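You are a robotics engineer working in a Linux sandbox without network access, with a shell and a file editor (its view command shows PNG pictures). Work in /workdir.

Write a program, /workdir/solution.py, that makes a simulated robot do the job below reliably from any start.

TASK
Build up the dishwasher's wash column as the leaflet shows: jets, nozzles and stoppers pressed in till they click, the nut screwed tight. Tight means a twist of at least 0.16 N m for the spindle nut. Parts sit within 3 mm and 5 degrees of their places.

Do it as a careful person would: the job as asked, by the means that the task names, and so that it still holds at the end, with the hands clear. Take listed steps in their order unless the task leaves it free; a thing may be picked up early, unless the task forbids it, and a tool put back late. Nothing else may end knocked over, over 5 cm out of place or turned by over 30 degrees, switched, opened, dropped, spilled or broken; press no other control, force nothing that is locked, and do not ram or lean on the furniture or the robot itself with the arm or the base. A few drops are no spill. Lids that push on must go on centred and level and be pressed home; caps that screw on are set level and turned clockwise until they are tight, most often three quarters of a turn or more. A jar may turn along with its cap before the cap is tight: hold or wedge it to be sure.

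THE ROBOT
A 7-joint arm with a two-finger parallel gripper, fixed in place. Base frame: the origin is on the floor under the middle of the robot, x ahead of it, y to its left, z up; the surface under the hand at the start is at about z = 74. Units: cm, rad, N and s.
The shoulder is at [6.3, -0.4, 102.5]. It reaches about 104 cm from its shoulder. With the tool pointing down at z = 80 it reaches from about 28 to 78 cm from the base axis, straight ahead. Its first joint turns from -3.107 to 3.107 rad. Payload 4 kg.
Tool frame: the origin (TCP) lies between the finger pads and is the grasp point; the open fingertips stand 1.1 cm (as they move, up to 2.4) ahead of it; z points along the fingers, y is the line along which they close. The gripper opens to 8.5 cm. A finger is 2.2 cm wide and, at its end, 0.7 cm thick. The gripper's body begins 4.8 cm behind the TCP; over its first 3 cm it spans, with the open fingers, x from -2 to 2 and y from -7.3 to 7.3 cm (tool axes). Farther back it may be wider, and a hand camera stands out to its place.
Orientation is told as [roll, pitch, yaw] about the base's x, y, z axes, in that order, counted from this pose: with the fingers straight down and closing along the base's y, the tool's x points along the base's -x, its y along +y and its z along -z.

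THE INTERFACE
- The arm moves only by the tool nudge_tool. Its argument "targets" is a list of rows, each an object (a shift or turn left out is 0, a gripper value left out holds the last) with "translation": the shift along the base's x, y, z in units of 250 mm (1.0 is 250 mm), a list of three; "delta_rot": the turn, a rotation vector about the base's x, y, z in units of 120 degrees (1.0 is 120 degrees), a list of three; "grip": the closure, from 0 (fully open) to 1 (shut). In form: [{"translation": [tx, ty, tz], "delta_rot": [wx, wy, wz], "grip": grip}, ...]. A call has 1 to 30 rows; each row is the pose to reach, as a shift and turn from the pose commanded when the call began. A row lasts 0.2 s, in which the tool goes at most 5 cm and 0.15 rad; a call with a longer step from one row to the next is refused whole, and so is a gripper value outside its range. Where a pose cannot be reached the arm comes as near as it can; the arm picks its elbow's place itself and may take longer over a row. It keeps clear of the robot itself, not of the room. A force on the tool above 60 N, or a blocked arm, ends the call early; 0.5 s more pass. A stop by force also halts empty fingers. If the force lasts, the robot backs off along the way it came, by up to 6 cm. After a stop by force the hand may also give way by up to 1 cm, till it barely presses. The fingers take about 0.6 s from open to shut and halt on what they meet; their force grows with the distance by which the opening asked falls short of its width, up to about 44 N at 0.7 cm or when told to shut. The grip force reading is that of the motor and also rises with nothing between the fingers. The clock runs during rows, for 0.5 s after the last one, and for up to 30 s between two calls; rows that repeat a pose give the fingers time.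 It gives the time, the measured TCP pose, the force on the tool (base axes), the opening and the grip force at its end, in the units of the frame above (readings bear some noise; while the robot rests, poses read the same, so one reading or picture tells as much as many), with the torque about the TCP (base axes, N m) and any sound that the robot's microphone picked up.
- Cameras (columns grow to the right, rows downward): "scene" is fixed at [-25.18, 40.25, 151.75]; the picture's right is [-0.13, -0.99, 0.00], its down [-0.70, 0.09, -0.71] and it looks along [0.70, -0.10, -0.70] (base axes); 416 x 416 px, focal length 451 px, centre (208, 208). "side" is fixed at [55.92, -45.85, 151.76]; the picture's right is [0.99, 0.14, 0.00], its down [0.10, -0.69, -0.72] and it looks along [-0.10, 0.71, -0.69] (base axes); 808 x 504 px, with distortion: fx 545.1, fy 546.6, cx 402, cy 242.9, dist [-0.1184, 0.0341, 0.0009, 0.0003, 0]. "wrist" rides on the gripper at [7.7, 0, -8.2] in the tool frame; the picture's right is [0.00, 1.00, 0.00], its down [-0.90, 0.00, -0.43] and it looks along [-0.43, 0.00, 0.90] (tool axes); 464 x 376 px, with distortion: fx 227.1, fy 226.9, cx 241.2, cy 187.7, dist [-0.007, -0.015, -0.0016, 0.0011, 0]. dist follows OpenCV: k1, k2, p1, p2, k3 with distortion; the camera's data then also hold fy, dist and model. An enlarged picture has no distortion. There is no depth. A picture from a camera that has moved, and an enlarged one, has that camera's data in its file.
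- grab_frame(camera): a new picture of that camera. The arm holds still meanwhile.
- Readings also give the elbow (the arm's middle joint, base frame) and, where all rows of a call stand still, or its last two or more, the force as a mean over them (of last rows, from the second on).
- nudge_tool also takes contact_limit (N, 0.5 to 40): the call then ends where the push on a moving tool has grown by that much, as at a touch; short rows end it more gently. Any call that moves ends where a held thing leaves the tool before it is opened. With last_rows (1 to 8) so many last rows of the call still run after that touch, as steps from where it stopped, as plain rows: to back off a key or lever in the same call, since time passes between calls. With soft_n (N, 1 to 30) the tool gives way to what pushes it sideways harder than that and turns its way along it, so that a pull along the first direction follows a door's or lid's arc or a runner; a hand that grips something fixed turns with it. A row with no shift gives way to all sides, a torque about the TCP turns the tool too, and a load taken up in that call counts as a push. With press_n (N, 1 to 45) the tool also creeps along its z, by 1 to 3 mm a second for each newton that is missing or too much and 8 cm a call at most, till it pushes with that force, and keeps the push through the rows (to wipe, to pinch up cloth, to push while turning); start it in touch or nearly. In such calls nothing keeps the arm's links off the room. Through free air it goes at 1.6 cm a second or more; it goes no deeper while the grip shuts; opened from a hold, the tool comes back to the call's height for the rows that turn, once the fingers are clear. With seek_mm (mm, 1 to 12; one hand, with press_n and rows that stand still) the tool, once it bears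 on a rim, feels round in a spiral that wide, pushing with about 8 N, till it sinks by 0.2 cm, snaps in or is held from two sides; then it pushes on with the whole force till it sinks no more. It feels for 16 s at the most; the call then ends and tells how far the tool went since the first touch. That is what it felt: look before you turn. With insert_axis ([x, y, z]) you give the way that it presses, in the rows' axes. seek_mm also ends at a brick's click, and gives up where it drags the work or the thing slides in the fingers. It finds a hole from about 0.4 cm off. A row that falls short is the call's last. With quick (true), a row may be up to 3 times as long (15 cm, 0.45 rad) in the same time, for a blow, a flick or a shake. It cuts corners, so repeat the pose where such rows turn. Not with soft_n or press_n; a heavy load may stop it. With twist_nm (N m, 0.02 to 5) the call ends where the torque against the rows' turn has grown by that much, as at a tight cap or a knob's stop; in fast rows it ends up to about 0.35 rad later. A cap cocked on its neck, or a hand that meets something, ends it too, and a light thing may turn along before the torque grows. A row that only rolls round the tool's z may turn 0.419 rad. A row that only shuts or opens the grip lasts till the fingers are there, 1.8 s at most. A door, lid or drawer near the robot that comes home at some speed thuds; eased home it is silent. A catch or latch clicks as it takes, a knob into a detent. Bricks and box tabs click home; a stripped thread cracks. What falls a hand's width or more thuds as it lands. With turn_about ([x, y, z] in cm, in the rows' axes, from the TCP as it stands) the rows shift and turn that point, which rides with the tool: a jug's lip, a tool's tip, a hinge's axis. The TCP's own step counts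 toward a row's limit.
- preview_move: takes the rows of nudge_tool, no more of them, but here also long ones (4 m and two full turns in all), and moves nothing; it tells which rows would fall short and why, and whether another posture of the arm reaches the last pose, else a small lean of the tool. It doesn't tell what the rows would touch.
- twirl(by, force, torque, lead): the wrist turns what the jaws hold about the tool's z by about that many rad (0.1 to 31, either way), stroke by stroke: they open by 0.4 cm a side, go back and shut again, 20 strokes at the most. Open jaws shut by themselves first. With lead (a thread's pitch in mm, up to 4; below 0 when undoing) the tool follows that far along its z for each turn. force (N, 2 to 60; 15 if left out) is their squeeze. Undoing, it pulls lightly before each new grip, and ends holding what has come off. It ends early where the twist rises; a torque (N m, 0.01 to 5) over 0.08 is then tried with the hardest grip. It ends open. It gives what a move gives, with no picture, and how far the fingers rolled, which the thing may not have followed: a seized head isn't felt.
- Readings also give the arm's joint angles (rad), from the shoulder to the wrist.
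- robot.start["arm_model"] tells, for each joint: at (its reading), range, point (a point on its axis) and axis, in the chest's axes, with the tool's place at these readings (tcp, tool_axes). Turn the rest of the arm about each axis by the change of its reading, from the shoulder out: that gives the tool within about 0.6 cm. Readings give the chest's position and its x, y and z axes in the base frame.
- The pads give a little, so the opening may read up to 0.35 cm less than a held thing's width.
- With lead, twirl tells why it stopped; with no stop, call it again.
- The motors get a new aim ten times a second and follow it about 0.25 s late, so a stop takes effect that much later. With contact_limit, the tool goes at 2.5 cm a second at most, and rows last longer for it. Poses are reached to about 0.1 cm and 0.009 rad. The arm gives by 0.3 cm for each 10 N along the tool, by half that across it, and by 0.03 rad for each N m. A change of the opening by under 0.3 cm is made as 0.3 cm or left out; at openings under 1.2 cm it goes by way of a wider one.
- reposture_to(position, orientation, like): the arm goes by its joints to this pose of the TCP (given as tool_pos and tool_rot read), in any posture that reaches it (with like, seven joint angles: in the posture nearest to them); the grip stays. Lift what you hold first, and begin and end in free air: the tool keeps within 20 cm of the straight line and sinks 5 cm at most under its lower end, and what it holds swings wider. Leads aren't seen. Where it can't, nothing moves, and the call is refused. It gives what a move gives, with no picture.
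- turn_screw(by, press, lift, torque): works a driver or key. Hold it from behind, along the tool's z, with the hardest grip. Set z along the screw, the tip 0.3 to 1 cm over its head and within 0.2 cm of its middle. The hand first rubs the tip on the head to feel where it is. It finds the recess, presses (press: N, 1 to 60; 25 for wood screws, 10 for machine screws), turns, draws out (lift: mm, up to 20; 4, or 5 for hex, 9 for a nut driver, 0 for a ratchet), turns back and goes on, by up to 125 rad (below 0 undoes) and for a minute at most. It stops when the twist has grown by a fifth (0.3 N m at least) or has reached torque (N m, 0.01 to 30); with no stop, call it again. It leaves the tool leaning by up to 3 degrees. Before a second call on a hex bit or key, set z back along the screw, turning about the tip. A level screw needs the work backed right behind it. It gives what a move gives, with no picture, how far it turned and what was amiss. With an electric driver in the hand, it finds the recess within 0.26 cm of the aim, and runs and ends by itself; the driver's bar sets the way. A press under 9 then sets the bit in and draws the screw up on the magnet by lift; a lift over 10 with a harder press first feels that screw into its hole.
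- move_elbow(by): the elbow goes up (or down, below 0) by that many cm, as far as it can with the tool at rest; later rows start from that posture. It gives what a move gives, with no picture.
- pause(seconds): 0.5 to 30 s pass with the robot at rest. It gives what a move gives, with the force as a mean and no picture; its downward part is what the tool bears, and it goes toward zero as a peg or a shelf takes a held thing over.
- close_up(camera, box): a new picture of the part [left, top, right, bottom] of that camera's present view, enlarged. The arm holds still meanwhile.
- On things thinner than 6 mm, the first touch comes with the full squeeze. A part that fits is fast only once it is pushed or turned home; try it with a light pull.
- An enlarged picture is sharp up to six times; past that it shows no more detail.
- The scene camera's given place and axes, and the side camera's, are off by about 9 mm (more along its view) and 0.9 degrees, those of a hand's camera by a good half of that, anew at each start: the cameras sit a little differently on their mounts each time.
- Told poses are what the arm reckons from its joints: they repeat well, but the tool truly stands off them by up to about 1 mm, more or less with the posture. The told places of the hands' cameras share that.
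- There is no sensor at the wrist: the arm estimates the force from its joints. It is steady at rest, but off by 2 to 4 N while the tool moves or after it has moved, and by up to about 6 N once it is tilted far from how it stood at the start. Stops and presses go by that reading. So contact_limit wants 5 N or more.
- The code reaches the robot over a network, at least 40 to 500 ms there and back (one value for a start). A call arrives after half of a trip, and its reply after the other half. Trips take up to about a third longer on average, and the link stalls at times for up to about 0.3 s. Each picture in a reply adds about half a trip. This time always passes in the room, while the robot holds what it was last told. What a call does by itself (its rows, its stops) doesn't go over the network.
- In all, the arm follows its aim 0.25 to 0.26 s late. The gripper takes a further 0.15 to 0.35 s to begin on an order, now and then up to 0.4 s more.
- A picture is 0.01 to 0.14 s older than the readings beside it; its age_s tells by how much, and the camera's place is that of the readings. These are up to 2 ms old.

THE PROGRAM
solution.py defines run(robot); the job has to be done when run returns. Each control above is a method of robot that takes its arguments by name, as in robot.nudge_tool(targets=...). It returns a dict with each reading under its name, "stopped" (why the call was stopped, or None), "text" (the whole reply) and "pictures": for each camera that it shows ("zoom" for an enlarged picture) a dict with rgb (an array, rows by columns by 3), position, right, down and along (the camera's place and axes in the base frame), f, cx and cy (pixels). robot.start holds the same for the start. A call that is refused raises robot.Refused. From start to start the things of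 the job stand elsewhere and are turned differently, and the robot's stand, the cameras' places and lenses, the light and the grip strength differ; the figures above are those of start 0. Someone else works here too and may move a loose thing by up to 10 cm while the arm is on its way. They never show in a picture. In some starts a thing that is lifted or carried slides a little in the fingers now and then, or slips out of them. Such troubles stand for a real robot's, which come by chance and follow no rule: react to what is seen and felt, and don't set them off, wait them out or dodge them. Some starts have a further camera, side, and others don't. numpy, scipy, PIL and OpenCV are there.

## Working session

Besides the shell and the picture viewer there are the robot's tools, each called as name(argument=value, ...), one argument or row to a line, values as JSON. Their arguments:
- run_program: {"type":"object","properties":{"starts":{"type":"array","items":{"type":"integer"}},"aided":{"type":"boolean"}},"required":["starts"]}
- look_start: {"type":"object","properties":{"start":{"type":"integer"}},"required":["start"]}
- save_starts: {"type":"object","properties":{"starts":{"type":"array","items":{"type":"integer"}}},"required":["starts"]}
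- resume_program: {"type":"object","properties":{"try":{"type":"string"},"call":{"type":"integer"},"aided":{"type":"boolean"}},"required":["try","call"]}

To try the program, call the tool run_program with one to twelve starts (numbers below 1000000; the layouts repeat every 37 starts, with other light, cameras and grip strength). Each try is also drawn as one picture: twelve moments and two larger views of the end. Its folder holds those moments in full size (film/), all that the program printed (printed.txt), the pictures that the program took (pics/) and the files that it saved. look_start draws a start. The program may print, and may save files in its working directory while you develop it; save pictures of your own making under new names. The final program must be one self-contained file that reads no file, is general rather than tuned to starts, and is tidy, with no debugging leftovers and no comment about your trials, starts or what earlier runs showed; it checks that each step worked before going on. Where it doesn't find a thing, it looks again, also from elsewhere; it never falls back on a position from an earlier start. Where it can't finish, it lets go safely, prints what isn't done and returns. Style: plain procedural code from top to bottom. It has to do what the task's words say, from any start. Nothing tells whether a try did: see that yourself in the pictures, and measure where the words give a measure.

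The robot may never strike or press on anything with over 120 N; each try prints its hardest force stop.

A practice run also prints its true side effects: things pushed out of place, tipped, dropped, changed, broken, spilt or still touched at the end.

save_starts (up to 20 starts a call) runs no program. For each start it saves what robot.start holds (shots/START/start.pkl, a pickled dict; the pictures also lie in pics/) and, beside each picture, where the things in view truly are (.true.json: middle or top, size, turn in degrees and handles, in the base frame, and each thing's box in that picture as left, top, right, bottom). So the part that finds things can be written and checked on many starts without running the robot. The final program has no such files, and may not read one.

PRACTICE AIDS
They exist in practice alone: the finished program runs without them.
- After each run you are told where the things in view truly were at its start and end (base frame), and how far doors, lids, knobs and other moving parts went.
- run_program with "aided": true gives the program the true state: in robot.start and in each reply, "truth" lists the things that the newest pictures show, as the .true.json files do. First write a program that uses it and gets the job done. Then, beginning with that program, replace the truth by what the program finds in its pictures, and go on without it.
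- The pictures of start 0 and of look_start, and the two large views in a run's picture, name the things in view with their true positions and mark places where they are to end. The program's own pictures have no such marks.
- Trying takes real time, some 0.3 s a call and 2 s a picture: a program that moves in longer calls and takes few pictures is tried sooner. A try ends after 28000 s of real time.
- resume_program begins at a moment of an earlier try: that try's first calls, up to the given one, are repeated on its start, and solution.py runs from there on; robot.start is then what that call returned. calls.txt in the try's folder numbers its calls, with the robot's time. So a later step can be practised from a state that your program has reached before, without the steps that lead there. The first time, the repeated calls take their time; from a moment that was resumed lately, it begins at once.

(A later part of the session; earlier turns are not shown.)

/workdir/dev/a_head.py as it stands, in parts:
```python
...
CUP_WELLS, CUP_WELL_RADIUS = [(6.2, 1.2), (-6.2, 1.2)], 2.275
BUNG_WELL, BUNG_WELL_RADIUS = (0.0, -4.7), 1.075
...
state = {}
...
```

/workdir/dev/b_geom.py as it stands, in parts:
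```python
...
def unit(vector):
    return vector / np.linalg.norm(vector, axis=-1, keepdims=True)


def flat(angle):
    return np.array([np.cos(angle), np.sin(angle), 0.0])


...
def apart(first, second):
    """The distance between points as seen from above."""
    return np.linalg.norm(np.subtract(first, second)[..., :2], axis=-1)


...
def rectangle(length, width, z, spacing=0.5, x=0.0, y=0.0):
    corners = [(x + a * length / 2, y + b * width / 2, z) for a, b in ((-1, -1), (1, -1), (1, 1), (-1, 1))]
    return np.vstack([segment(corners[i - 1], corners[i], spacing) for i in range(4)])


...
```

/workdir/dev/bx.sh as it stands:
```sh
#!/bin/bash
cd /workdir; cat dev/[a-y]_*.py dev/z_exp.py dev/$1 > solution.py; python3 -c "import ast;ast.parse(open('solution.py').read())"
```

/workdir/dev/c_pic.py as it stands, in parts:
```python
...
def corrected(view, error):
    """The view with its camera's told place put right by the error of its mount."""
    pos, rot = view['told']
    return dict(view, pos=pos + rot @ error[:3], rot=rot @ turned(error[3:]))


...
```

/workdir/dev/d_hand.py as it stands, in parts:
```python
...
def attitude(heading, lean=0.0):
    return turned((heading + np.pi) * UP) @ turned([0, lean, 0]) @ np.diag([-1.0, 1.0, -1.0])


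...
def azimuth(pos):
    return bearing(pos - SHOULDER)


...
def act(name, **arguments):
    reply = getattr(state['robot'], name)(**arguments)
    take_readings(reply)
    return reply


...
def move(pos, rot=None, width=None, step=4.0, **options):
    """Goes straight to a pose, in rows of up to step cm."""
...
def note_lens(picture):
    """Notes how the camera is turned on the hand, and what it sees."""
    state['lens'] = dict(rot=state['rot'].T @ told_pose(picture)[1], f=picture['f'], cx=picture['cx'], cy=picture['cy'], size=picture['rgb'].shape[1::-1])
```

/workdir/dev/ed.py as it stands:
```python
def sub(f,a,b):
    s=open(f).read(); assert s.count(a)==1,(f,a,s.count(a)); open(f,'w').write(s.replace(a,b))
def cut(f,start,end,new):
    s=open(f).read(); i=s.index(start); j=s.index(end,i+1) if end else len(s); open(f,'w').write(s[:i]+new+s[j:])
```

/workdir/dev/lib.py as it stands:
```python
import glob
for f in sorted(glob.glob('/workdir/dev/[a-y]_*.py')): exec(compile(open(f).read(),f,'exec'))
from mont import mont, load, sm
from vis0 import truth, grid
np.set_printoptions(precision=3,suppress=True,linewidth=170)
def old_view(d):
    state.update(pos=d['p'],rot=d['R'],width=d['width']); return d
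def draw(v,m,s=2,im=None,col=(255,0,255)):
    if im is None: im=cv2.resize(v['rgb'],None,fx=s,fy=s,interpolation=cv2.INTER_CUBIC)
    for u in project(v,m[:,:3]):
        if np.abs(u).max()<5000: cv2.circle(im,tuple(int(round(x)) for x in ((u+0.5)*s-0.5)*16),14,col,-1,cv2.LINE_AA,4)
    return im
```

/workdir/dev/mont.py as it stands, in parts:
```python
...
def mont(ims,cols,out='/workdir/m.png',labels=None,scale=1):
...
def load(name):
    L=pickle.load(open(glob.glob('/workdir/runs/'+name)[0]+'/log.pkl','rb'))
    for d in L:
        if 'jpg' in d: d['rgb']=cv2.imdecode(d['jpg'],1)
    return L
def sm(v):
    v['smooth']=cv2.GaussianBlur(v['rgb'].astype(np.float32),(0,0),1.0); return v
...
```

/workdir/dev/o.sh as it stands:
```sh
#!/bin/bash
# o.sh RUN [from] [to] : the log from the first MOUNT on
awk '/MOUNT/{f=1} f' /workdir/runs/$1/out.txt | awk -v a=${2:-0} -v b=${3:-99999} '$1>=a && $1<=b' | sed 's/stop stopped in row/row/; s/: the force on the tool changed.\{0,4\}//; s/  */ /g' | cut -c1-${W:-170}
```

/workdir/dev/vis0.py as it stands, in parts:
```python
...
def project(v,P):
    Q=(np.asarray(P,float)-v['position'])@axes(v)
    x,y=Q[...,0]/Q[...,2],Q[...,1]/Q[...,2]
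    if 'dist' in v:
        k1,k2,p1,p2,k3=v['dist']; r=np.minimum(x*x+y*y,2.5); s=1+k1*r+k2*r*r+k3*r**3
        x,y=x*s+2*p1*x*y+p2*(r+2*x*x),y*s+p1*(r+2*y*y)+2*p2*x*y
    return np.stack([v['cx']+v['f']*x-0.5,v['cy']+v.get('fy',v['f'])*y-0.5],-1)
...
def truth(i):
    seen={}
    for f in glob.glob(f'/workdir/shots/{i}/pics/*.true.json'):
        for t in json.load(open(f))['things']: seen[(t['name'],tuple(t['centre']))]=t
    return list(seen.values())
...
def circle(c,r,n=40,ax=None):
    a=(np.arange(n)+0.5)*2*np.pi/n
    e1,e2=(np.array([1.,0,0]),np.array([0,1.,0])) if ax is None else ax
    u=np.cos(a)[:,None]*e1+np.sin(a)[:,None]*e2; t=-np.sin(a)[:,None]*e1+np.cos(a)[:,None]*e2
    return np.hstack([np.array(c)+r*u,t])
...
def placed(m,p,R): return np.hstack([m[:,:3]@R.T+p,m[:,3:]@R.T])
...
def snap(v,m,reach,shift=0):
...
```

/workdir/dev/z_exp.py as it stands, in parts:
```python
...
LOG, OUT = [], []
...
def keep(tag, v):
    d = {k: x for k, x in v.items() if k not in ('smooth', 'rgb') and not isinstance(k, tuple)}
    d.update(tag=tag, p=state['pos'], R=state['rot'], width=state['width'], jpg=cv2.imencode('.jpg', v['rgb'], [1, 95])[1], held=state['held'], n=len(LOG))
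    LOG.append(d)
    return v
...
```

View /workdir/m.png

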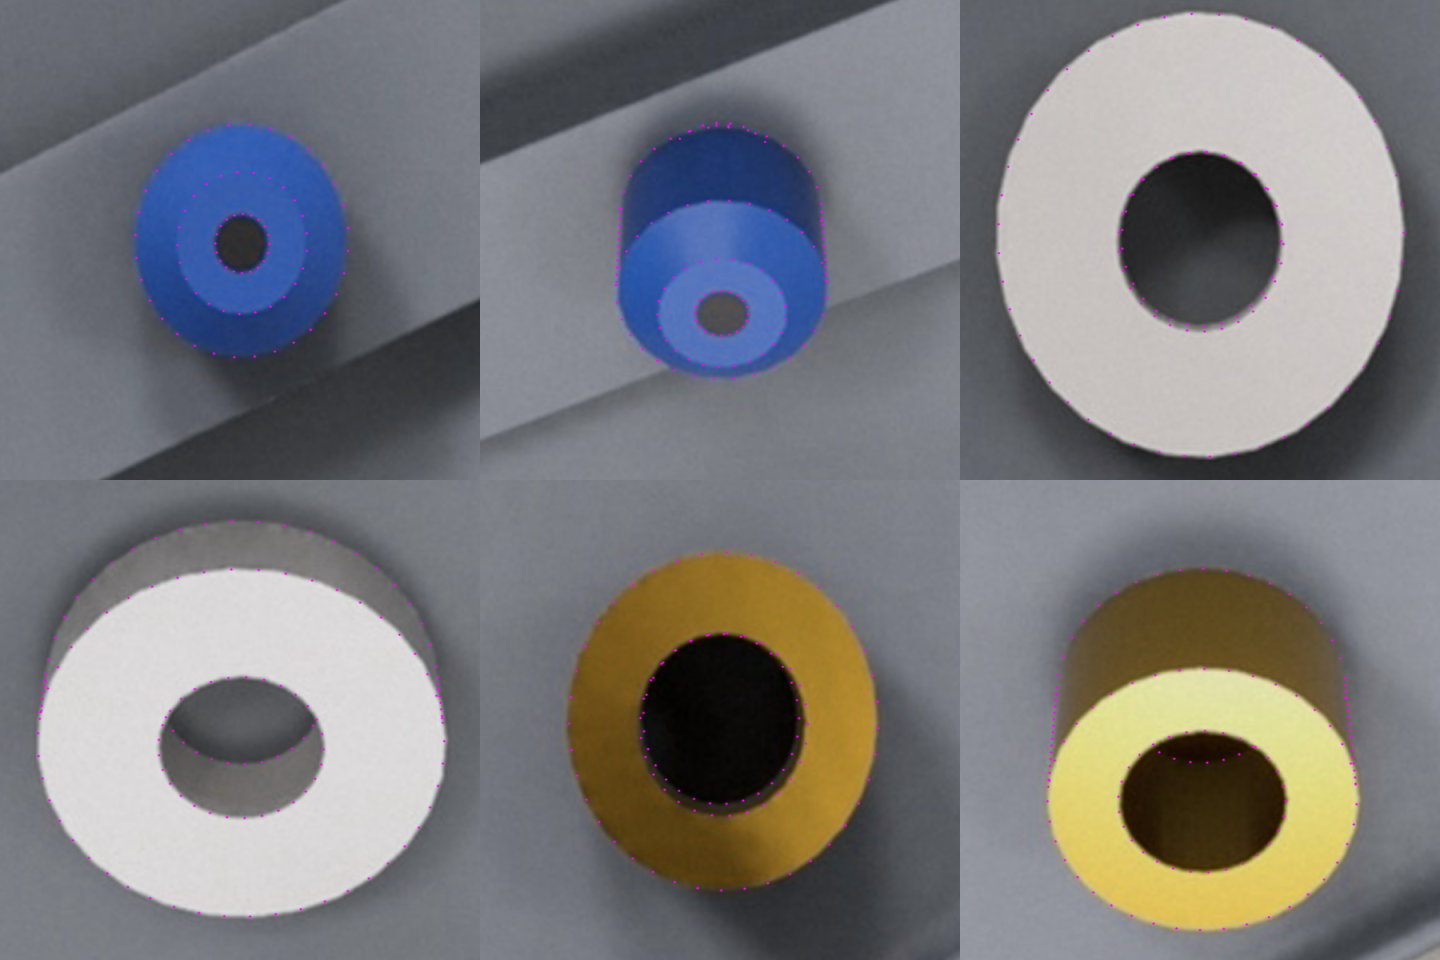

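```bash
cd /workdir/dev; cat > t27.py <<'E'
import sys; sys.path.insert(0,'/workdir/dev')
from lib import *
def one(V,col,mk,p0,keep=None):
    p=np.array(p0,float)
    def E(p): return placed(mk(*p),col['pos'],col['rot'])
    def res(p,marks):
        e=E(p); return np.concatenate([((project(v,e[:,:3])-f)*n).sum(1)*w for v,(f,n,w) in zip(V,marks)])
    for reach in (4,3,2,2):
        e=E(p); marks=[]
        for v in V:
            f,n,w=snap(v,e,reach)
            if keep: w=w*keep(v,e)
            marks.append((f,n,w))
        r=least_squares(res,p,args=(marks,),loss='cauchy',f_scale=0.5); p=r.x
    return np.r_[p,np.median(np.abs(r.fun[r.fun!=0]))]
ims=[]
for run in ('017_start0','017_start4','017_start10','017_start12'):
    L=load(run); S=L[-1]['state']; state.update(S); col=S['column']
    V=[sm(corrected(d,S['camera error'])) for d in L if d['tag'] in ('calibrate','near') and d['f']<800]
    print(run,col['pos'])
    print('  boss r,z',one(V,col,lambda r,z:circle(0,0,z,r,60),[1.7,2.0]))
    print('  wells r,z',one(V,col,lambda r,z:np.vstack([circle(x,y,z,r,60) for x,y in CUP_WELLS]),[2.275,0]))
    print('  bung r,z',one(V,col,lambda r,z:circle(*BUNG_WELL,z,r,60),[1.075,0]))
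    R=rectangle(20,14,0)
    print('  block',one(V,col,lambda a,b,z:R*[a/20,b/14,1,1,1,1]+[0,0,z,0,0,0],[20,14,0]))
    for r0 in (0.45,0.5,0.6): print('  spindle r,z',one(V,col,lambda r,z:circle(0,0,z,r,40),[r0,11.35]))
    def far(v,e):
        c=min([col['pos']+col['rot']@[x,y,0] for x,y in CUP_WELLS],key=lambda c:apart(c,e[0,:3]))
        return ((e[:,:3]-c)[:,:2]@unit((c-v['pos'])[:2]))>0.8
    for x,y in CUP_WELLS: print('  well floor r,z',one(V,col,lambda r,z:circle(x,y,z,r,60),[2.275,-2.2],far))
    if run=='017_start0':
        for v in V[4:8]: ims.append(cv2.resize(v['rgb'][:230,100:400],None,fx=2.4,fy=2.4,interpolation=cv2.INTER_CUBIC))
mont(ims,2)
E
python3 t27.py; python3 -c "
from vis0 import truth
for t in truth(0): print(t['name'],t['centre'],t.get('size'))"
```

```text
017_start0 [47.812 27.559 77.018]
  boss r,z [1.69  2.106 0.399]
  wells r,z [2.276 0.016 0.297]
  bung r,z [1.065 0.093 0.385]
  block [19.979 13.972  0.036  0.202]
  spindle r,z [ 0.492 11.323  0.74 ]
  spindle r,z [ 0.492 11.334  0.76 ]
  spindle r,z [ 0.577 11.407  0.772]
  well floor r,z [ 2.256 -2.082  0.477]
  well floor r,z [ 2.217 -1.95   0.326]
017_start4 [42.135 37.417 76.97 ]
  boss r,z [1.702 1.914 0.363]
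  wells r,z [2.276 0.034 0.305]
  bung r,z [1.072 0.029 0.324]
  block [20.    13.943  0.056  0.208]
  spindle r,z [ 0.477 11.265  0.507]
  spindle r,z [ 0.477 11.265  0.513]
  spindle r,z [ 0.588 11.356  0.81 ]
  well floor r,z [ 2.226 -1.963  0.535]
  well floor r,z [ 2.238 -2.079  0.36 ]
017_start10 [53.278 28.398 77.018]
  boss r,z [1.694 1.928 0.379]
  wells r,z [2.286 0.006 0.322]
  bung r,z [1.078 0.225 0.629]
  block [19.982 13.965  0.038  0.262]
  spindle r,z [ 0.479 11.253  0.622]
  spindle r,z [ 0.537 11.524  0.731]
  spindle r,z [ 0.542 11.533  0.781]
  well floor r,z [ 2.235 -2.015  0.366]
  well floor r,z [ 2.261 -2.126  0.337]
017_start12 [58.635 30.486 76.986]
  boss r,z [1.695 1.947 0.271]
  wells r,z [2.278 0.038 0.255]
  bung r,z [1.08  0.079 0.227]
  block [19.969 13.925  0.063  0.163]
  spindle r,z [ 0.483 11.276  0.273]
  spindle r,z [ 0.519 11.612  0.629]
  spindle r,z [ 0.627 11.084  0.425]
  well floor r,z [ 2.21  -1.993  0.296]
  well floor r,z [ 2.255 -2.151  0.324]
wash column [47.8, 27.4, 81.1] [20.0, 14.0, 14.3]
filter cup [43.0, 50.9, 76.1] [4.3, 4.3, 3.4]
filter cup [68.7, 26.2, 76.1] [4.3, 4.3, 3.4]
drain bung [72.8, 19.1, 76.2] [2.6, 2.6, 3.6]
slip ring [25.4, 33.2, 74.8] [3.2, 3.0, 0.8]
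slip ring [55.4, 9.6, 74.8] [3.2, 3.0, 0.8]
spacer bush [31.7, 37.2, 75.2] [2.4, 2.3, 1.6]
wash arm [24.4, 51.3, 76.5] [32.0, 3.0, 2.6]
rinse arm [78.0, 14.7, 76.2] [29.0, 2.2, 2.0]
wash jet [12.6, 46.7, 74.8] [1.6, 1.6, 2.2]
wash jet [19.1, 35.5, 75.2] [1.6, 1.6, 2.2]
wash jet [27.6, 44.6, 75.7] [1.6, 1.6, 2.2]
wash jet [18.4, 52.6, 74.8] [1.6, 1.6, 2.2]
arm stopper [36.3, 49.1, 75.4] [2.0, 2.0, 2.1]
arm stopper [38.2, 55.2, 75.6] [2.0, 2.0, 2.1]
rinse nozzle [63.4, 0.0, 75.1] [1.4, 1.4, 2.2]
```

View /workdir/m.png

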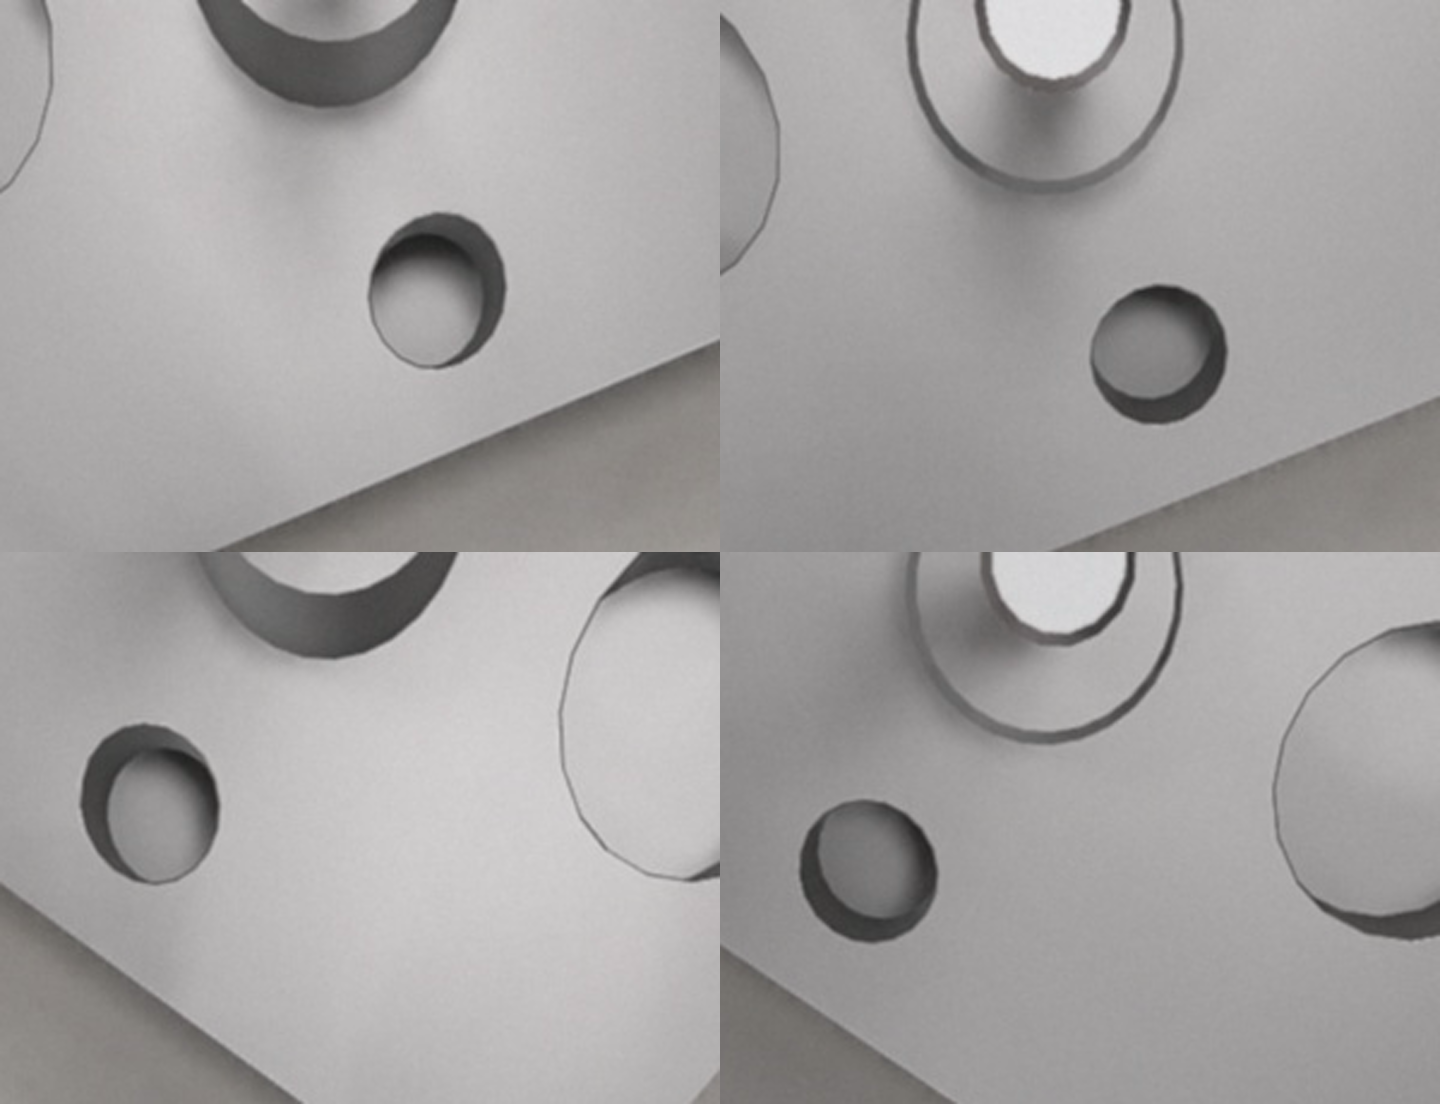

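```bash
cd /workdir/dev; cat > t28.py <<'E'
import sys; sys.path.insert(0,'/workdir/dev')
from lib import *
def K(v): return np.array([[v['f'],0,v['cx']-0.5],[0,v['f'],v['cy']-0.5],[0,0,1]])
for run in ('016_start0','016_start10'):
    L=load(run); n=0
    for a,b in zip(L,L[1:]):
        if 'rgb' in a and 'rgb' in b and 'told' in a and 'told' in b and np.linalg.norm(a['told'][0]-b['told'][0])<0.02 and a['f']>1.2*b['f']:
            H=K(b)@np.linalg.inv(K(a))
            ga=cv2.GaussianBlur(a['rgb'].astype(np.float32).mean(-1),(0,0),2); gb=cv2.GaussianBlur(b['rgb'].astype(np.float32).mean(-1),(0,0),2*b['f']/a['f'])
            W=H[:2].astype(np.float32).copy()
            try: cc,W2=cv2.findTransformECC(ga,gb,W.copy(),cv2.MOTION_AFFINE,(3,100,1e-6),None,1)
            except Exception as e: continue
            c=np.array([232,188,1])
            print(a['n'],a['tag'],b['tag'],'f %.0f %.0f'%(a['f'],b['f']),'cc %.3f'%cc,'scale x %.4f y %.4f'%(W2[0,0]/W[0,0],W2[1,1]/W[1,1]),'shift',(W2@c-W@c)*227/b['f'],a['rgb'].shape,'age',a.get('age_s'))
            n+=1
            if n>10: break
E
python3 t28.py; cat ../runs/016_start0/pics/060_zoom.json 2>/dev/null || ls ../runs/016_start0/pics | sed -n 100,104p
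```

```text
106 check_hold sight_hole f 1281 574 cc 0.996 scale x 1.0000 y 0.9975 shift [0.153 0.05 ] (380, 464, 3) age 0.021
111 check_hold sight_hole f 1277 570 cc 0.999 scale x 0.9992 y 0.9983 shift [0.066 0.037] (380, 464, 3) age 0.034
124 check_hold sight_hole f 1357 540 cc 0.996 scale x 0.9996 y 1.0011 shift [0.008 0.103] (380, 464, 3) age 0.049
142 check_hold sight_hole f 1359 536 cc 0.997 scale x 1.0006 y 0.9952 shift [ 0.043 -0.066] (380, 464, 3) age 0.044
162 check_hold sight_hole f 1359 570 cc 0.998 scale x 0.9996 y 0.9947 shift [0.045 0.004] (380, 464, 3) age 0.041
166 check_hold sight_hole f 1359 566 cc 0.997 scale x 0.9988 y 0.9935 shift [0.055 0.014] (380, 464, 3) age 0.031
168 check_hold sight_hole f 1359 570 cc 0.998 scale x 0.9984 y 0.9943 shift [0.05  0.018] (380, 464, 3) age 0.025
170 check_hold sight_hole f 1359 570 cc 0.997 scale x 0.9985 y 0.9949 shift [0.079 0.02 ] (380, 464, 3) age 0.044
172 check_hold sight_hole f 1359 573 cc 0.997 scale x 0.9985 y 0.9953 shift [ 0.043 -0.02 ] (380, 464, 3) age 0.041
176 check_hold sight_hole f 1359 572 cc 0.997 scale x 0.9986 y 0.9930 shift [0.064 0.019] (380, 464, 3) age 0.028
188 check_hold sight_hole f 1359 572 cc 0.997 scale x 0.9986 y 0.9934 shift [ 0.055 -0.015] (380, 464, 3) age 0.024
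111 check_hold sight_hole f 1247 567 cc 0.996 scale x 1.0000 y 0.9938 shift [0.01  0.012] (380, 464, 3) age 0.036
123 check_hold sight_hole f 1289 504 cc 0.999 scale x 1.0007 y 0.9998 shift [0.04  0.005] (380, 464, 3) age 0.03
128 check_hold sight_hole f 1289 506 cc 0.997 scale x 1.0004 y 1.0003 shift [0.056 0.013] (380, 464, 3) age 0.03
137 check_hold sight_hole f 1313 522 cc 0.998 scale x 0.9998 y 0.9980 shift [0.041 0.01 ] (380, 464, 3) age 0.02
155 check_hold sight_hole f 1338 548 cc 0.997 scale x 1.0002 y 0.9957 shift [0.081 0.003] (380, 464, 3) age 0.045
157 check_hold sight_hole f 1338 545 cc 0.997 scale x 1.0002 y 0.9966 shift [0.021 0.007] (380, 464, 3) age 0.018
161 check_hold sight_hole f 1338 546 cc 0.998 scale x 1.0002 y 0.9977 shift [ 0.087 -0.054] (380, 464, 3) age 0.018
165 check_hold sight_hole f 1338 544 cc 0.995 scale x 1.0004 y 0.9983 shift [ 0.062 -0.053] (380, 464, 3) age 0.047
169 check_hold sight_hole f 1338 540 cc 0.997 scale x 1.0003 y 0.9974 shift [ 0.039 -0.035] (380, 464, 3) age 0.023
171 check_hold sight_hole f 1338 547 cc 0.996 scale x 1.0004 y 0.9987 shift [ 0.083 -0.053] (380, 464, 3) age 0.021
175 check_hold sight_hole f 1338 551 cc 0.996 scale x 1.0003 y 0.9985 shift [ 0.071 -0.036] (380, 464, 3) age 0.02
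1022_zoom.png
1023_zoom.json
1023_zoom.png
1035_zoom.json
1035_zoom.png
```

```bash
cd /workdir/dev; cat ../runs/016_start0/pics/1023_zoom.json; echo; cat ../runs/016_start0/pics/1035_zoom.json; echo;  cat ../runs/016_start0/pics/000_wrist.json; grep -n "close_up" ../runs/016_start0/calls.txt | sed -n 100,103p
```

```text
{"position": [55.32, 7.1, 96.89], "right": [0.9808, 0.1951, -0.0013], "down": [0.0957, -0.4872, -0.868], "along": [-0.1701, 0.8512, -0.4965], "f": 515.4, "cx": 224.3, "cy": -16.4, "age_s": 0.038}
{"position": [52.43, 6.85, 96.28], "right": [0.514, -0.8578, -0.0028], "down": [-0.774, -0.4653, 0.4294], "along": [-0.3696, -0.2185, -0.9032], "f": 1026.5, "cx": 234.9, "cy": 652.6, "age_s": 0.051}
{"position": [36.75, 31.37, 113.09], "right": [-0.0004, 1.0, 0.0013], "down": [0.9023, -0.0001, 0.4311], "along": [0.4311, 0.0014, -0.9023], "f": 227.1, "cx": 241.2, "cy": 187.7, "fy": 226.9, "dist": [-0.007, -0.015, -0.0016, 0.0011, 0], "model": "radial", "age_s": 0.03}304:304 420.5 s close_up
308:308 426.1 s close_up
309:309 426.4 s close_up
324:324 450.4 s close_up
```

```bash
cd /workdir/dev; cat > p12.py <<'E'
def experiment(robot):
    note_lens(act('grab_frame', camera='wrist')['pictures']['wrist'])
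    state['tag'] = 'z'
    c = np.array([47.8, 27.4, 77])
    h = azimuth(c)
    best = None
    p = np.array([31.0, 9.0, 74.0])
    move(np.r_[state['pos'][:2], 108])
    move(np.r_[p[:2] + 6 * flat(0.4), 100], attitude(0.4))
    act('pause', seconds=1.5)
    keep('full', act('grab_frame', camera='wrist')['pictures']['wrist'])
    for cx, cy, w in ((232, 188, 440), (232, 120, 290), (232, 100, 200), (232, 70, 120), (232, 60, 100), (232, 50, 80), (232, 150, 120), (232, 150, 100.7), (232, 150, 90.3), (232, 150, 77.4), (232, 230, 100), (232, 230, 78), (150, 120, 85), (320, 120, 85)):
        half = np.array([w, w * 376 / 464]) / 2
        v = act('close_up', camera='wrist', box=np.r_[[cx, cy] - half, [cx, cy] + half].tolist())['pictures']['zoom']
        keep('z %s %s %s' % (cx, cy, w), v)
        LOG[-1]['png'] = v['rgb']
E
python3 - <<'E'
import json,glob
print(open(glob.glob('/workdir/shots/0/pics/*scene.true.json')[0]).read()[:300])
E
./bx.sh p12.py
```

```text
{"time_s": 0.0, "things": [{"name": "wash column", "centre": [47.8, 27.4, 81.1], "size": [20.0, 14.0, 14.3], "yaw": -149.0, "tilt": 0, "foot_top_z": [74.0, 88.3], "box": [174, 170, 277, 258]}, {"name": "filter cup", "centre": [43.0, 50.9, 76.1], "size": [4.3, 4.3, 3.4], "yaw": -135.0, "tilt": 0, "fo
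```

View /workdir/start0/pics/000_scene.png

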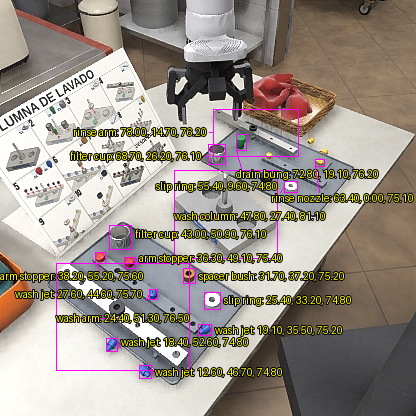

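```bash
cd /workdir/dev; python3 - <<'E'
from ed import *
sub('p12.py',"move(np.r_[p[:2] + 6 * flat(0.4), 100], attitude(0.4))","move(np.r_[46, 33, 104], attitude(1.0, 0.6), step=3)")
sub('p12.py',"    move(np.r_[state['pos'][:2], 108])\n","    move(state['pos'], attitude(2.1))\n")
E
./bx.sh p12.py
```

```text
(no output)
```

run_program(
  starts=[0],
)

```text
start 0: the program ran to its end; ended at 12 s after 19 calls; force stops 0; side effects: none; picture: runs/018_start0/film.png
truly, at the start (base frame, cm): wash column middle [47.8, 27.4, 81.1], turned -149.0 degrees; filter cup middle [43.0, 50.9, 76.1], turned -135.0 degrees; filter cup middle [68.7, 26.2, 76.1], turned 156.0 degrees; drain bung middle [72.8, 19.1, 76.2], turned -45.0 degrees; slip ring middle [25.4, 33.2, 74.8], turned -45.0 degrees; slip ring middle [55.4, 9.6, 74.8], turned 82.0 degrees; spacer bush middle [31.7, 37.2, 75.2], turned 13.0 degrees; wash arm middle [24.4, 51.3, 76.5], turned 45.0 degrees; rinse arm middle [78.0, 14.7, 76.2], turned -142.0 degrees; wash jet middle [12.6, 46.7, 74.8], turned 125.0 degrees; wash jet middle [19.1, 35.5, 75.2], turned 27.0 degrees; wash jet middle [27.6, 44.6, 75.7], turned -45.0 degrees; wash jet middle [18.4, 52.6, 74.8], turned -125.0 degrees; arm stopper middle [36.3, 49.1, 75.4], turned 53.0 degrees; arm stopper middle [38.2, 55.2, 75.6], turned -45.0 degrees; rinse nozzle middle [63.4, 0.0, 75.1], turned 143.0 degrees
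truly, at the end (base frame, cm): wash column middle [47.8, 27.4, 81.1], turned -149.0 degrees; filter cup middle [43.0, 50.9, 76.1], turned -135.0 degrees; filter cup middle [68.7, 26.2, 76.1], turned 156.0 degrees; drain bung middle [72.8, 19.1, 76.2], turned -45.0 degrees; slip ring middle [25.4, 33.2, 74.8], turned -45.0 degrees; slip ring middle [55.4, 9.6, 74.8], turned 82.0 degrees; spacer bush middle [31.7, 37.2, 75.2], turned 13.0 degrees; wash arm middle [24.4, 51.3, 76.5], turned 45.0 degrees; rinse arm middle [78.0, 14.7, 76.2], turned -142.0 degrees; wash jet middle [12.6, 46.7, 74.8], turned 125.0 degrees; wash jet middle [19.1, 35.5, 75.2], turned 27.0 degrees; wash jet middle [27.6, 44.6, 75.7], turned -45.0 degrees; wash jet middle [18.4, 52.6, 74.8], turned -125.0 degrees; arm stopper middle [36.3, 49.1, 75.4], turned 53.0 degrees; arm stopper middle [38.2, 55.2, 75.6], turned -45.0 degrees; rinse nozzle middle [63.4, 0.0, 75.1], turned 143.0 degrees
```

```bash
cd /workdir/dev; cat > t29.py <<'E'
import sys; sys.path.insert(0,'/workdir/dev')
from lib import *
import vis0
L=load('018_start0'); V=[d for d in L if 'png' in d]; F=L[0]
def K(v): return np.array([[v['f'],0,v['cx']-0.5],[0,v['f'],v['cy']-0.5],[0,0,1]])
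for ref in (0,2):
  b=V[ref]
  for a in V[1:]:
    if a is b: continue
    H=K(b)@np.linalg.inv(K(a))
    ga=cv2.GaussianBlur(a['png'].astype(np.float32).mean(-1),(0,0),1.3*a['f']/b['f']); gb=cv2.GaussianBlur(b['png'].astype(np.float32).mean(-1),(0,0),1.0)
    W=H[:2].astype(np.float32).copy()
    try: cc,W2=cv2.findTransformECC(ga,gb,W.copy(),cv2.MOTION_AFFINE,(3,200,1e-7),None,1)
    except Exception as e: print(a['tag'],'x'); continue
    c=np.array([232,188,1])
    print(a['tag'],'f %.0f'%a['f'],'cx %.1f cy %.1f'%(a['cx'],a['cy']),'cc %.3f'%cc,'scale x %.4f y %.4f'%(W2[0,0]/W[0,0],W2[1,1]/W[1,1]),'shift',(W2@c-W@c)*227/b['f'],a['png'].shape)
mont([v['png'] for v in V],5,scale=0.6)
E
python3 t29.py
```

```text
z 232 120 290 f 354 cx 248.0 cy 299.1 cc 0.997 scale x 1.0000 y 1.0001 shift [ 0.093 -0.012] (380, 464, 3)
z 232 100 200 f 520 cx 254.2 cy 393.5 cc 0.994 scale x 0.9997 y 1.0007 shift [0.071 0.093] (380, 464, 3)
z 232 70 120 f 872 cx 268.4 cy 644.5 cc 0.996 scale x 1.0003 y 0.9994 shift [0.114 0.024] (380, 464, 3)
z 232 60 100 f 1046 cx 275.5 cy 781.2 cc 0.995 scale x 1.0000 y 1.0009 shift [ 0.133 -0.001] (380, 464, 3)
z 232 50 80 f 1308 cx 286.4 cy 986.9 cc 0.996 scale x 0.9983 y 1.0016 shift [0.123 0.054] (380, 464, 3)
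z 232 150 120 f 877 cx 267.9 cy 335.7 cc 0.992 scale x 0.9998 y 0.9979 shift [0.091 0.064] (380, 464, 3)
z 232 150 100.7 f 1045 cx 274.4 cy 363.6 cc 0.994 scale x 0.9995 y 0.9998 shift [0.151 0.238] (380, 464, 3)
z 232 150 90.3 f 1166 cx 279.8 cy 383.8 cc 0.994 scale x 1.0013 y 1.0050 shift [0.196 0.406] (380, 464, 3)
z 232 150 77.4 f 1360 cx 287.2 cy 416.1 cc 0.992 scale x 1.0100 y 1.0025 shift [0.547 0.571] (380, 464, 3)
z 232 230 100 f 1050 cx 275.0 cy -6.7 cc 0.989 scale x 0.9937 y 1.0066 shift [ 0.277 -0.763] (380, 464, 3)
z 232 230 78 f 1347 cx 287.2 cy -62.0 cc 0.988 scale x 0.9944 y 1.0184 shift [ 0.388 -1.04 ] (380, 464, 3)
z 150 120 85 f 1222 cx 725.9 cy 556.3 cc 0.979 scale x 0.9832 y 0.9910 shift [-0.003  0.16 ] (380, 464, 3)
z 320 120 85 f 1232 cx -196.8 cy 558.2 cc 0.990 scale x 0.9992 y 1.0094 shift [0.071 0.142] (380, 464, 3)
z 232 120 290 f 354 cx 248.0 cy 299.1 cc 0.996 scale x 1.0002 y 0.9997 shift [-0.022 -0.074] (380, 464, 3)
z 232 70 120 f 872 cx 268.4 cy 644.5 cc 0.998 scale x 1.0000 y 0.9998 shift [0.036 0.004] (380, 464, 3)
z 232 60 100 f 1046 cx 275.5 cy 781.2 cc 0.998 scale x 0.9998 y 1.0003 shift [ 0.06  -0.007] (380, 464, 3)
z 232 50 80 f 1308 cx 286.4 cy 986.9 cc 0.998 scale x 0.9994 y 1.0007 shift [0.026 0.029] (380, 464, 3)
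z 232 150 120 f 877 cx 267.9 cy 335.7 cc 0.994 scale x 0.9994 y 1.0011 shift [0.079 0.   ] (380, 464, 3)
z 232 150 100.7 f 1045 cx 274.4 cy 363.6 cc 0.997 scale x 0.9993 y 1.0008 shift [0.076 0.034] (380, 464, 3)
z 232 150 90.3 f 1166 cx 279.8 cy 383.8 cc 0.993 scale x 1.0001 y 1.0024 shift [0.053 0.079] (380, 464, 3)
z 232 150 77.4 f 1360 cx 287.2 cy 416.1 cc 0.990 scale x 1.0041 y 1.0045 shift [0.14  0.188] (380, 464, 3)
z 232 230 100 x
z 232 230 78 x
z 150 120 85 f 1222 cx 725.9 cy 556.3 cc 0.990 scale x 0.9999 y 0.9997 shift [0.066 0.053] (380, 464, 3)
z 320 120 85 f 1232 cx -196.8 cy 558.2 cc 0.988 scale x 1.0010 y 1.0032 shift [ 0.047 -0.007] (380, 464, 3)
```

View /workdir/m.png

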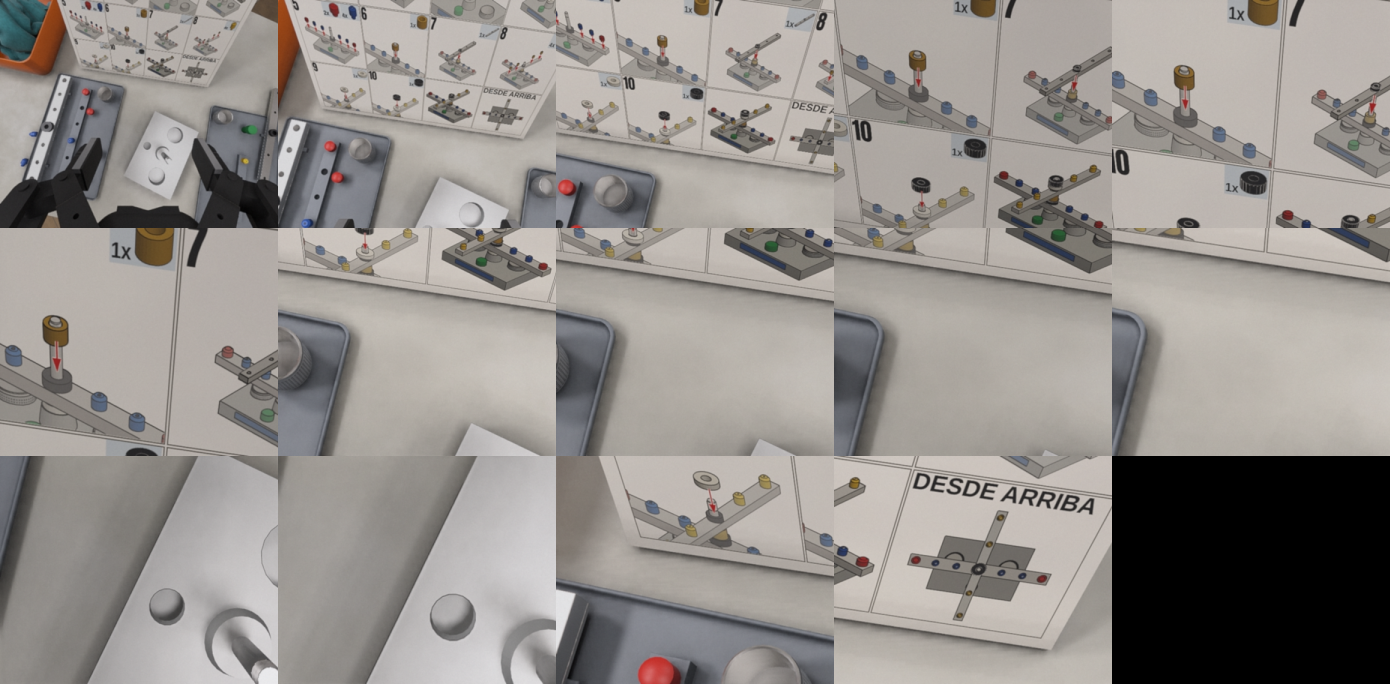

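```bash
cd /workdir; dev/o.sh 016_start0 | grep -n "MOUNT" ; W=150 dev/o.sh 016_start0 | awk '/MOUNT nozzle/{f=1} f' | head -120
```

```text
1: 212 152 MOUNT bung
10: 245 175 MOUNT cup
19: 281 200 MOUNT cup
28: 315 226 MOUNT ring
42: 355 257 MOUNT wash arm
58: 408 297 MOUNT stopper
69: 443 320 MOUNT stopper
80: 476 343 MOUNT jet
91: 511 369 MOUNT jet
109: 594 421 MOUNT jet
127: 679 478 MOUNT jet
148: 761 537 MOUNT bush
162: 811 572 MOUNT rinse arm
173: 854 599 MOUNT nozzle
331: 1369 1017 MOUNT nozzle
431: 1713 1285 MOUNT nozzle
453: 1817 1345 MOUNT nozzle
658: 2570 1956 MOUNT ring
694: 2716 2057 MOUNT nut
 854 599 MOUNT nozzle
 854 599 plan nozzle seat [66.48 12.88 75.69] tilt 0 lean 0 0 head 18 w 1.40 2.80 cost 0.55 0.00 short 0 
 859 601 fit refit_loose nozzle share 0.95 d [-0.03 -0. 0. ] turn [ 0. -0. 2.] #158
 866 607 taken w 1.40 held [-0. 0. 2.58] lean -0 [0.11, 0.16, 0.74] #159
 866 607 seat [13. 0. 0.] lean -0 head 3 short 0.00
 869 610 held d [0. 0. 0.] -0 [0.17, 0.74] #160
 869 611 arm rinse arm share 0.85 d [-0.06 -0.02 0.01] dyaw 0.05 off -0.46 #161
 874 614 .feel_in 7 p [54.54, 16.48, 87.75] F [1.7, -1.0, 2.6] w 1.40 44.00 row 7
 875 616 held d [0. 0. 0.] -0 [0.13, 0.76] #162
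 875 617 arm rinse arm share 0.80 d [-0.08 0.02 0.01] dyaw 2.25 off 1.80 #163
 882 621 .feel_in 7 p [55.19, 16.83, 87.67] F [0.2, 0.2, 3.0] w 1.40 43.90 row 8
 883 623 held d [0. 0. 0.] -0 [0.24, 0.79] #164
 883 624 arm rinse arm share 0.81 d [-0.08 0.03 0.01] dyaw 4.15 off 5.94 #165
 889 628 .feel_in 7 p [55.58, 17.29, 87.71] F [0.7, 1.7, 2.9] w 1.40 44.00 row 7
 890 630 held d [0. 0. 0.] -0 [0.22, 0.75] #166
 890 631 arm rinse arm share 0.79 d [-0.08 0.02 0.01] dyaw -0.13 off 5.82 #167
 896 634 .feel_in 7 p [55.83, 17.13, 87.66] F [1.0, -0.7, 2.4] w 1.40 44.10 row 8
 897 636 held d [0. 0. 0.] -0 [0.23, 0.77] #168
 897 637 arm rinse arm share 0.83 d [-0.07 0.02 0.01] dyaw 1.41 off 7.23 #169
 902 640 .feel_in 7 p [55.87, 17.7, 87.69] F [0.0, -0.8, 3.3] w 1.40 43.60 row 7
 903 642 held d [0. 0. 0.] -0 [0.21, 0.76] #170
 903 643 arm rinse arm share 0.78 d [-0.07 0.02 0.01] dyaw -0.70 off 6.53 #171
 908 646 .feel_in 7 p [56.25, 17.58, 87.65] F [1.1, 0.3, 2.7] w 1.40 43.70 row 9
 909 648 held d [-0. 0. -0.] 0 [0.25, 0.72] #172
 909 649 arm rinse arm share 0.68 d [-0.05 0.01 0.01] dyaw -0.52 off 6.01 #173
 919 655 .feel_in 7 p [55.39, 17.12, 87.68] F [0.6, -1.0, 1.7] w 1.40 43.60 row 8
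 920 657 held d [0. 0. 0.] -0 [0.21, 0.75] #174
 920 658 arm rinse arm share 0.83 d [-0.08 0.02 0.01] dyaw -0.63 off 5.38 #175
 925 661 .feel_in 7 p [55.94, 17.13, 87.67] F [1.2, -0.6, 2.4] w 1.40 43.20 row 8
 926 663 held d [0. 0. 0.] -0 [0.23, 0.76] #176
 926 664 arm rinse arm share 0.75 d [-0.07 0.01 0.01] dyaw -0.81 off 4.56 #177
 934 669 .feel_in 7 p [55.13, 17.31, 87.75] F [0.5, 0.0, 2.2] w 1.40 43.80 row 7
 935 671 held d [0. 0. 0.] -0 [0.19, 0.75] #178
 935 672 arm rinse arm share 0.88 d [-0.07 0.01 0.01] dyaw 0.00 off 4.57 #179
 941 676 .feel_in 7 p [55.61, 17.47, 87.75] F [0.7, 0.2, 2.2] w 1.40 43.40 row 7
 942 678 held d [0. 0. 0.] -0 [0.15, 0.78] #180
 942 679 arm rinse arm share 0.80 d [-0.06 0.01 0.01] dyaw -0.21 off 4.36 #181
 951 685 .feel_in 7 p [55.31, 16.74, 87.72] F [2.1, -1.2, 3.1] w 1.40 43.40 row 7
 952 686 fed NO 
 952 686 > park
 966 697 identify nozzle [52.85 7.22 75.56] share 0.97 [52.88 7.34 75.65] [-0. -0. 1.] #183
 966 697 plan nozzle seat [52.88 7.34 75.49] tilt 0 lean 0 -0 head 126 w 1.40 2.80 cost 0.56 0.00 short 0 
 976 701 fit refit_loose nozzle share 0.96 d [-0.03 -0.1 0. ] turn [0. 0. 0.] #184
 982 707 taken w 1.40 held [-0.14 0. 2.59] lean -0 [0.36, 0.47, 0.48] #185
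 982 707 seat [13. 0. 0.] lean -0 head 2 short 0.00
 987 710 held d [0. 0. 0.] -0 [0.49, 0.49] #186
 987 711 arm rinse arm share 0.80 d [-0.07 0. 0.01] dyaw -0.56 off 3.80 #187
 995 716 .feel_in 7 p [55.48, 17.08, 87.74] F [1.7, -0.5, 1.4] w 1.40 43.80 row 7
 996 718 held d [-0.01 0. -0.01] 0 [0.52, 0.52] #188
 996 719 arm rinse arm share 0.83 d [-0.08 0.02 0.01] dyaw -1.51 off 2.29 #189
 1003 723 .feel_in 7 p [55.33, 16.97, 87.73] F [1.2, 1.0, 2.4] w 1.40 44.00 row 8
 1004 725 held d [-0. 0. -0.] 0 [0.53, 0.52] #190
 1004 726 arm rinse arm share 0.87 d [-0.08 0.02 0.01] dyaw -0.67 off 1.62 #191
 1012 731 .feel_in 7 p [54.89, 16.71, 87.75] F [-0.1, -0.8, 1.8] w 1.40 44.30 row 7
 1012 733 held d [-0.01 0. -0.01] 1 [0.56, 0.56] #192
 1012 734 arm rinse arm share 0.86 d [-0.07 0.01 0.01] dyaw -3.67 off -2.05 #193
 1022 740 .feel_in 7 p [54.48, 16.27, 87.73] F [0.7, -0.7, 3.0] w 1.40 43.50 row 7
 1022 742 held d [0. 0. 0.] -0 [0.53, 0.52] #194
 1022 743 arm rinse arm share 0.88 d [-0.07 0.01 0.01] dyaw -0.59 off -2.64 #195
 1028 746 .feel_in 7 p [54.18, 16.47, 87.75] F [1.6, -0.4, 2.2] w 1.40 43.70 row 7
 1029 748 held d [0. 0. 0.] -0 [0.56, 0.55] #196
 1029 749 arm rinse arm share 0.88 d [-0.06 0.01 0.01] dyaw -0.64 off -3.28 #197
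 1034 752 .feel_in 7 p [54.54, 16.39, 87.69] F [0.9, -1.0, 2.7] w 1.40 44.20 row 9
 1035 754 held d [-0.01 0. -0.01] 1 [0.56, 0.56] #198
 1035 755 arm rinse arm share 0.85 d [-0.07 0.01 0.01] dyaw -0.50 off -3.78 #199
 1043 760 .feel_in 7 p [53.64, 16.03, 87.74] F [0.2, -0.6, 1.3] w 1.40 44.30 row 7
 1044 762 held d [0.01 0. 0.01] -0 [0.6, 0.61] #200
 1044 763 arm rinse arm share 0.85 d [-0.07 0.02 0.01] dyaw -0.22 off -4.00 #201
 1051 767 .feel_in 7 p [54.29, 15.96, 87.72] F [2.1, -0.4, 2.4] w 1.40 43.50 row 8
 1052 769 held d [-0. 0. -0.] 0 [0.64, 0.63] #202
 1052 770 arm rinse arm share 0.86 d [-0.07 0.01 0.01] dyaw -0.44 off -4.43 #203
 1061 776 .feel_in 7 p [53.53, 16.3, 87.75] F [0.8, 1.6, 3.0] w 1.40 43.80 row 7
 1062 778 held d [0. 0. 0.] -0 [0.59, 0.59] #204
 1062 779 arm rinse arm share 0.83 d [-0.08 0.03 0.01] dyaw -0.51 off -4.95 #205
 1069 784 .feel_in 7 p [53.94, 16.42, 87.74] F [1.2, 0.0, 3.0] w 1.40 43.60 row 7
 1070 786 held d [0. 0. 0.] -0 [0.6, 0.6] #206
 1070 787 arm rinse arm share 0.84 d [-0.06 0.01 0.01] dyaw -0.60 off -5.55 #207
 1076 790 .feel_in 7 p [53.49, 15.6, 87.7] F [2.1, -0.4, 2.4] w 1.40 43.70 row 7
 1076 791 fed NO 
 1076 791 > park
 1091 802 identify nozzle [52.88 7.27 75.53] share 0.97 [53.02 7.48 75.65] [ 0. -0. 1.] #209
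 1091 802 plan nozzle seat [53.02 7.48 75.49] tilt 0 lean 0 0 head 21 w 1.40 2.80 cost 0.56 0.00 short 0 
 1096 805 fit refit_loose nozzle share 0.94 d [-0.12 -0.03 0. ] turn [ 0. 0. -0.] #210
 1103 811 taken w 1.40 held [-0.09 0. 2.55] lean 0 [0.21, 0.37, 0.36] #211
 1103 811 seat [13. 0. 0.] lean 0 head 3 short 0.00
 1106 814 held d [-0.01 0. -0.01] 0 [0.39, 0.39] #212
 1106 815 arm rinse arm share 0.90 d [-0.07 0.03 0.01] dyaw 1.20 off -4.35 #213
 1115 821 .feel_in 7 p [53.82, 16.02, 87.66] F [1.2, -0.2, 2.5] w 1.40 43.90 row 7
 1116 823 held d [-0. 0. -0.] -0 [0.4, 0.41] #214
 1116 824 arm rinse arm share 0.89 d [-0.07 0.02 0.01] dyaw 4.60 off 0.25 #215
 1125 830 .feel_in 7 p [54.97, 16.7, 87.64] F [0.0, -0.1, 3.0] w 1.40 44.10 row 8
 1126 832 held d [-0.01 0. -0.01] 1 [0.47, 0.46] #216
 1126 833 arm rinse arm share 0.79 d [-0.08 0.02 0.01] dyaw -0.90 off -0.64 #217
 1132 836 fed h -0.95 sag 0.65 
 1139 842 press False [ 0.36 0.18 -0.5 ] [-2.2, -2.9, 38.5]
 1145 846 fit sits nozzle share 0.14 d [-0. 0. 0.07] turn [-0. 0. 0.] #218
 1145 846 sits False
 1145 846 plan nozzle PARK [63.43 0.11 75.09] tilt 90 lean 0 0 head 53 w 1.40 2.80 cost 0.17 0.23 short 
 1151 849 fit refit_loose nozzle share 0.86 d [-0.04 -0.03 0. ] turn [-0. 0. -0.] #219
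 1159 854 rise 0.06
 1163 857 taken w 1.36 held [0.36 0. 1.76] lean -90 [0.41, 0.47, 0.46] #219
 1163 857 > park
 1184 870 identify nozzle [65.19 3.19 75.25] share 0.94 [65.23 3.29 75.21] [0.77 0.64 0. ] #221
 1184 870 plan nozzle seat [65.23 3.29 75.09] tilt 90 lean -5 85 head 36 w 1.40 2.80 cost 0.90 0.42 short 0 
 1192 874 fit refit_loose nozzle share 0.92 d [-0.06 0.01 0. ] turn [-0. 0. -0.] #222
 1199 877 rise 0.07
 1205 882 taken w 1.36 held [-1.05 0. 1.94] lean 86 [0.12, 0.13, 0.95] #223
 1205 882 seat [13. 0. 0.] lean 86 head 83 short 0.08
 1211 886 held d [0. 0. 0.] -0 [0.15, 0.93] #224
 1211 887 arm rinse arm share 0.90 d [-0.04 0.01 0.01] dyaw -6.97 off -7.62 #225
 1220 893 .feel_in 7 p [53.38, 13.87, 86.61] F [2.6, -0.4, 2.4] w 1.36 43.70 row 6
 1221 895 held d [-0.02 0. -0. ] 3 [0.16, 0.86] #226
 1221 896 arm rinse arm share 1.00 d [-0.04 0.01 0. ] dyaw 2.88 off -4.73 #227
 1226 899 .feel_in 7 p [53.99, 14.33, 86.63] F [2.8, 1.0, 3.5] w 1.36 43.20 row 6
 1227 901 held d [-0.02 0. 0. ] 3 [0.18, 0.86] #228
 1227 902 arm rinse arm share 0.98 d [-0.03 -0.01 0. ] dyaw 0.25 off -4.48 #229
 1235 907 .feel_in 7 p [54.03, 14.08, 86.41] F [1.5, 2.7, 1.1] w 1.36 44.10 row 7
 1236 909 held d [-0.01 0. 0. ] 2 [0.21, 0.87] #230
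 1236 910 arm rinse arm share 1.00 d [-0.02 -0.01 0. ] dyaw -0.09 off -4.58 #231
 1242 913 .feel_in 7 p [54.27, 14.23, 86.57] F [3.2, 1.7, 2.9] w 1.36 43.60 row 7
```

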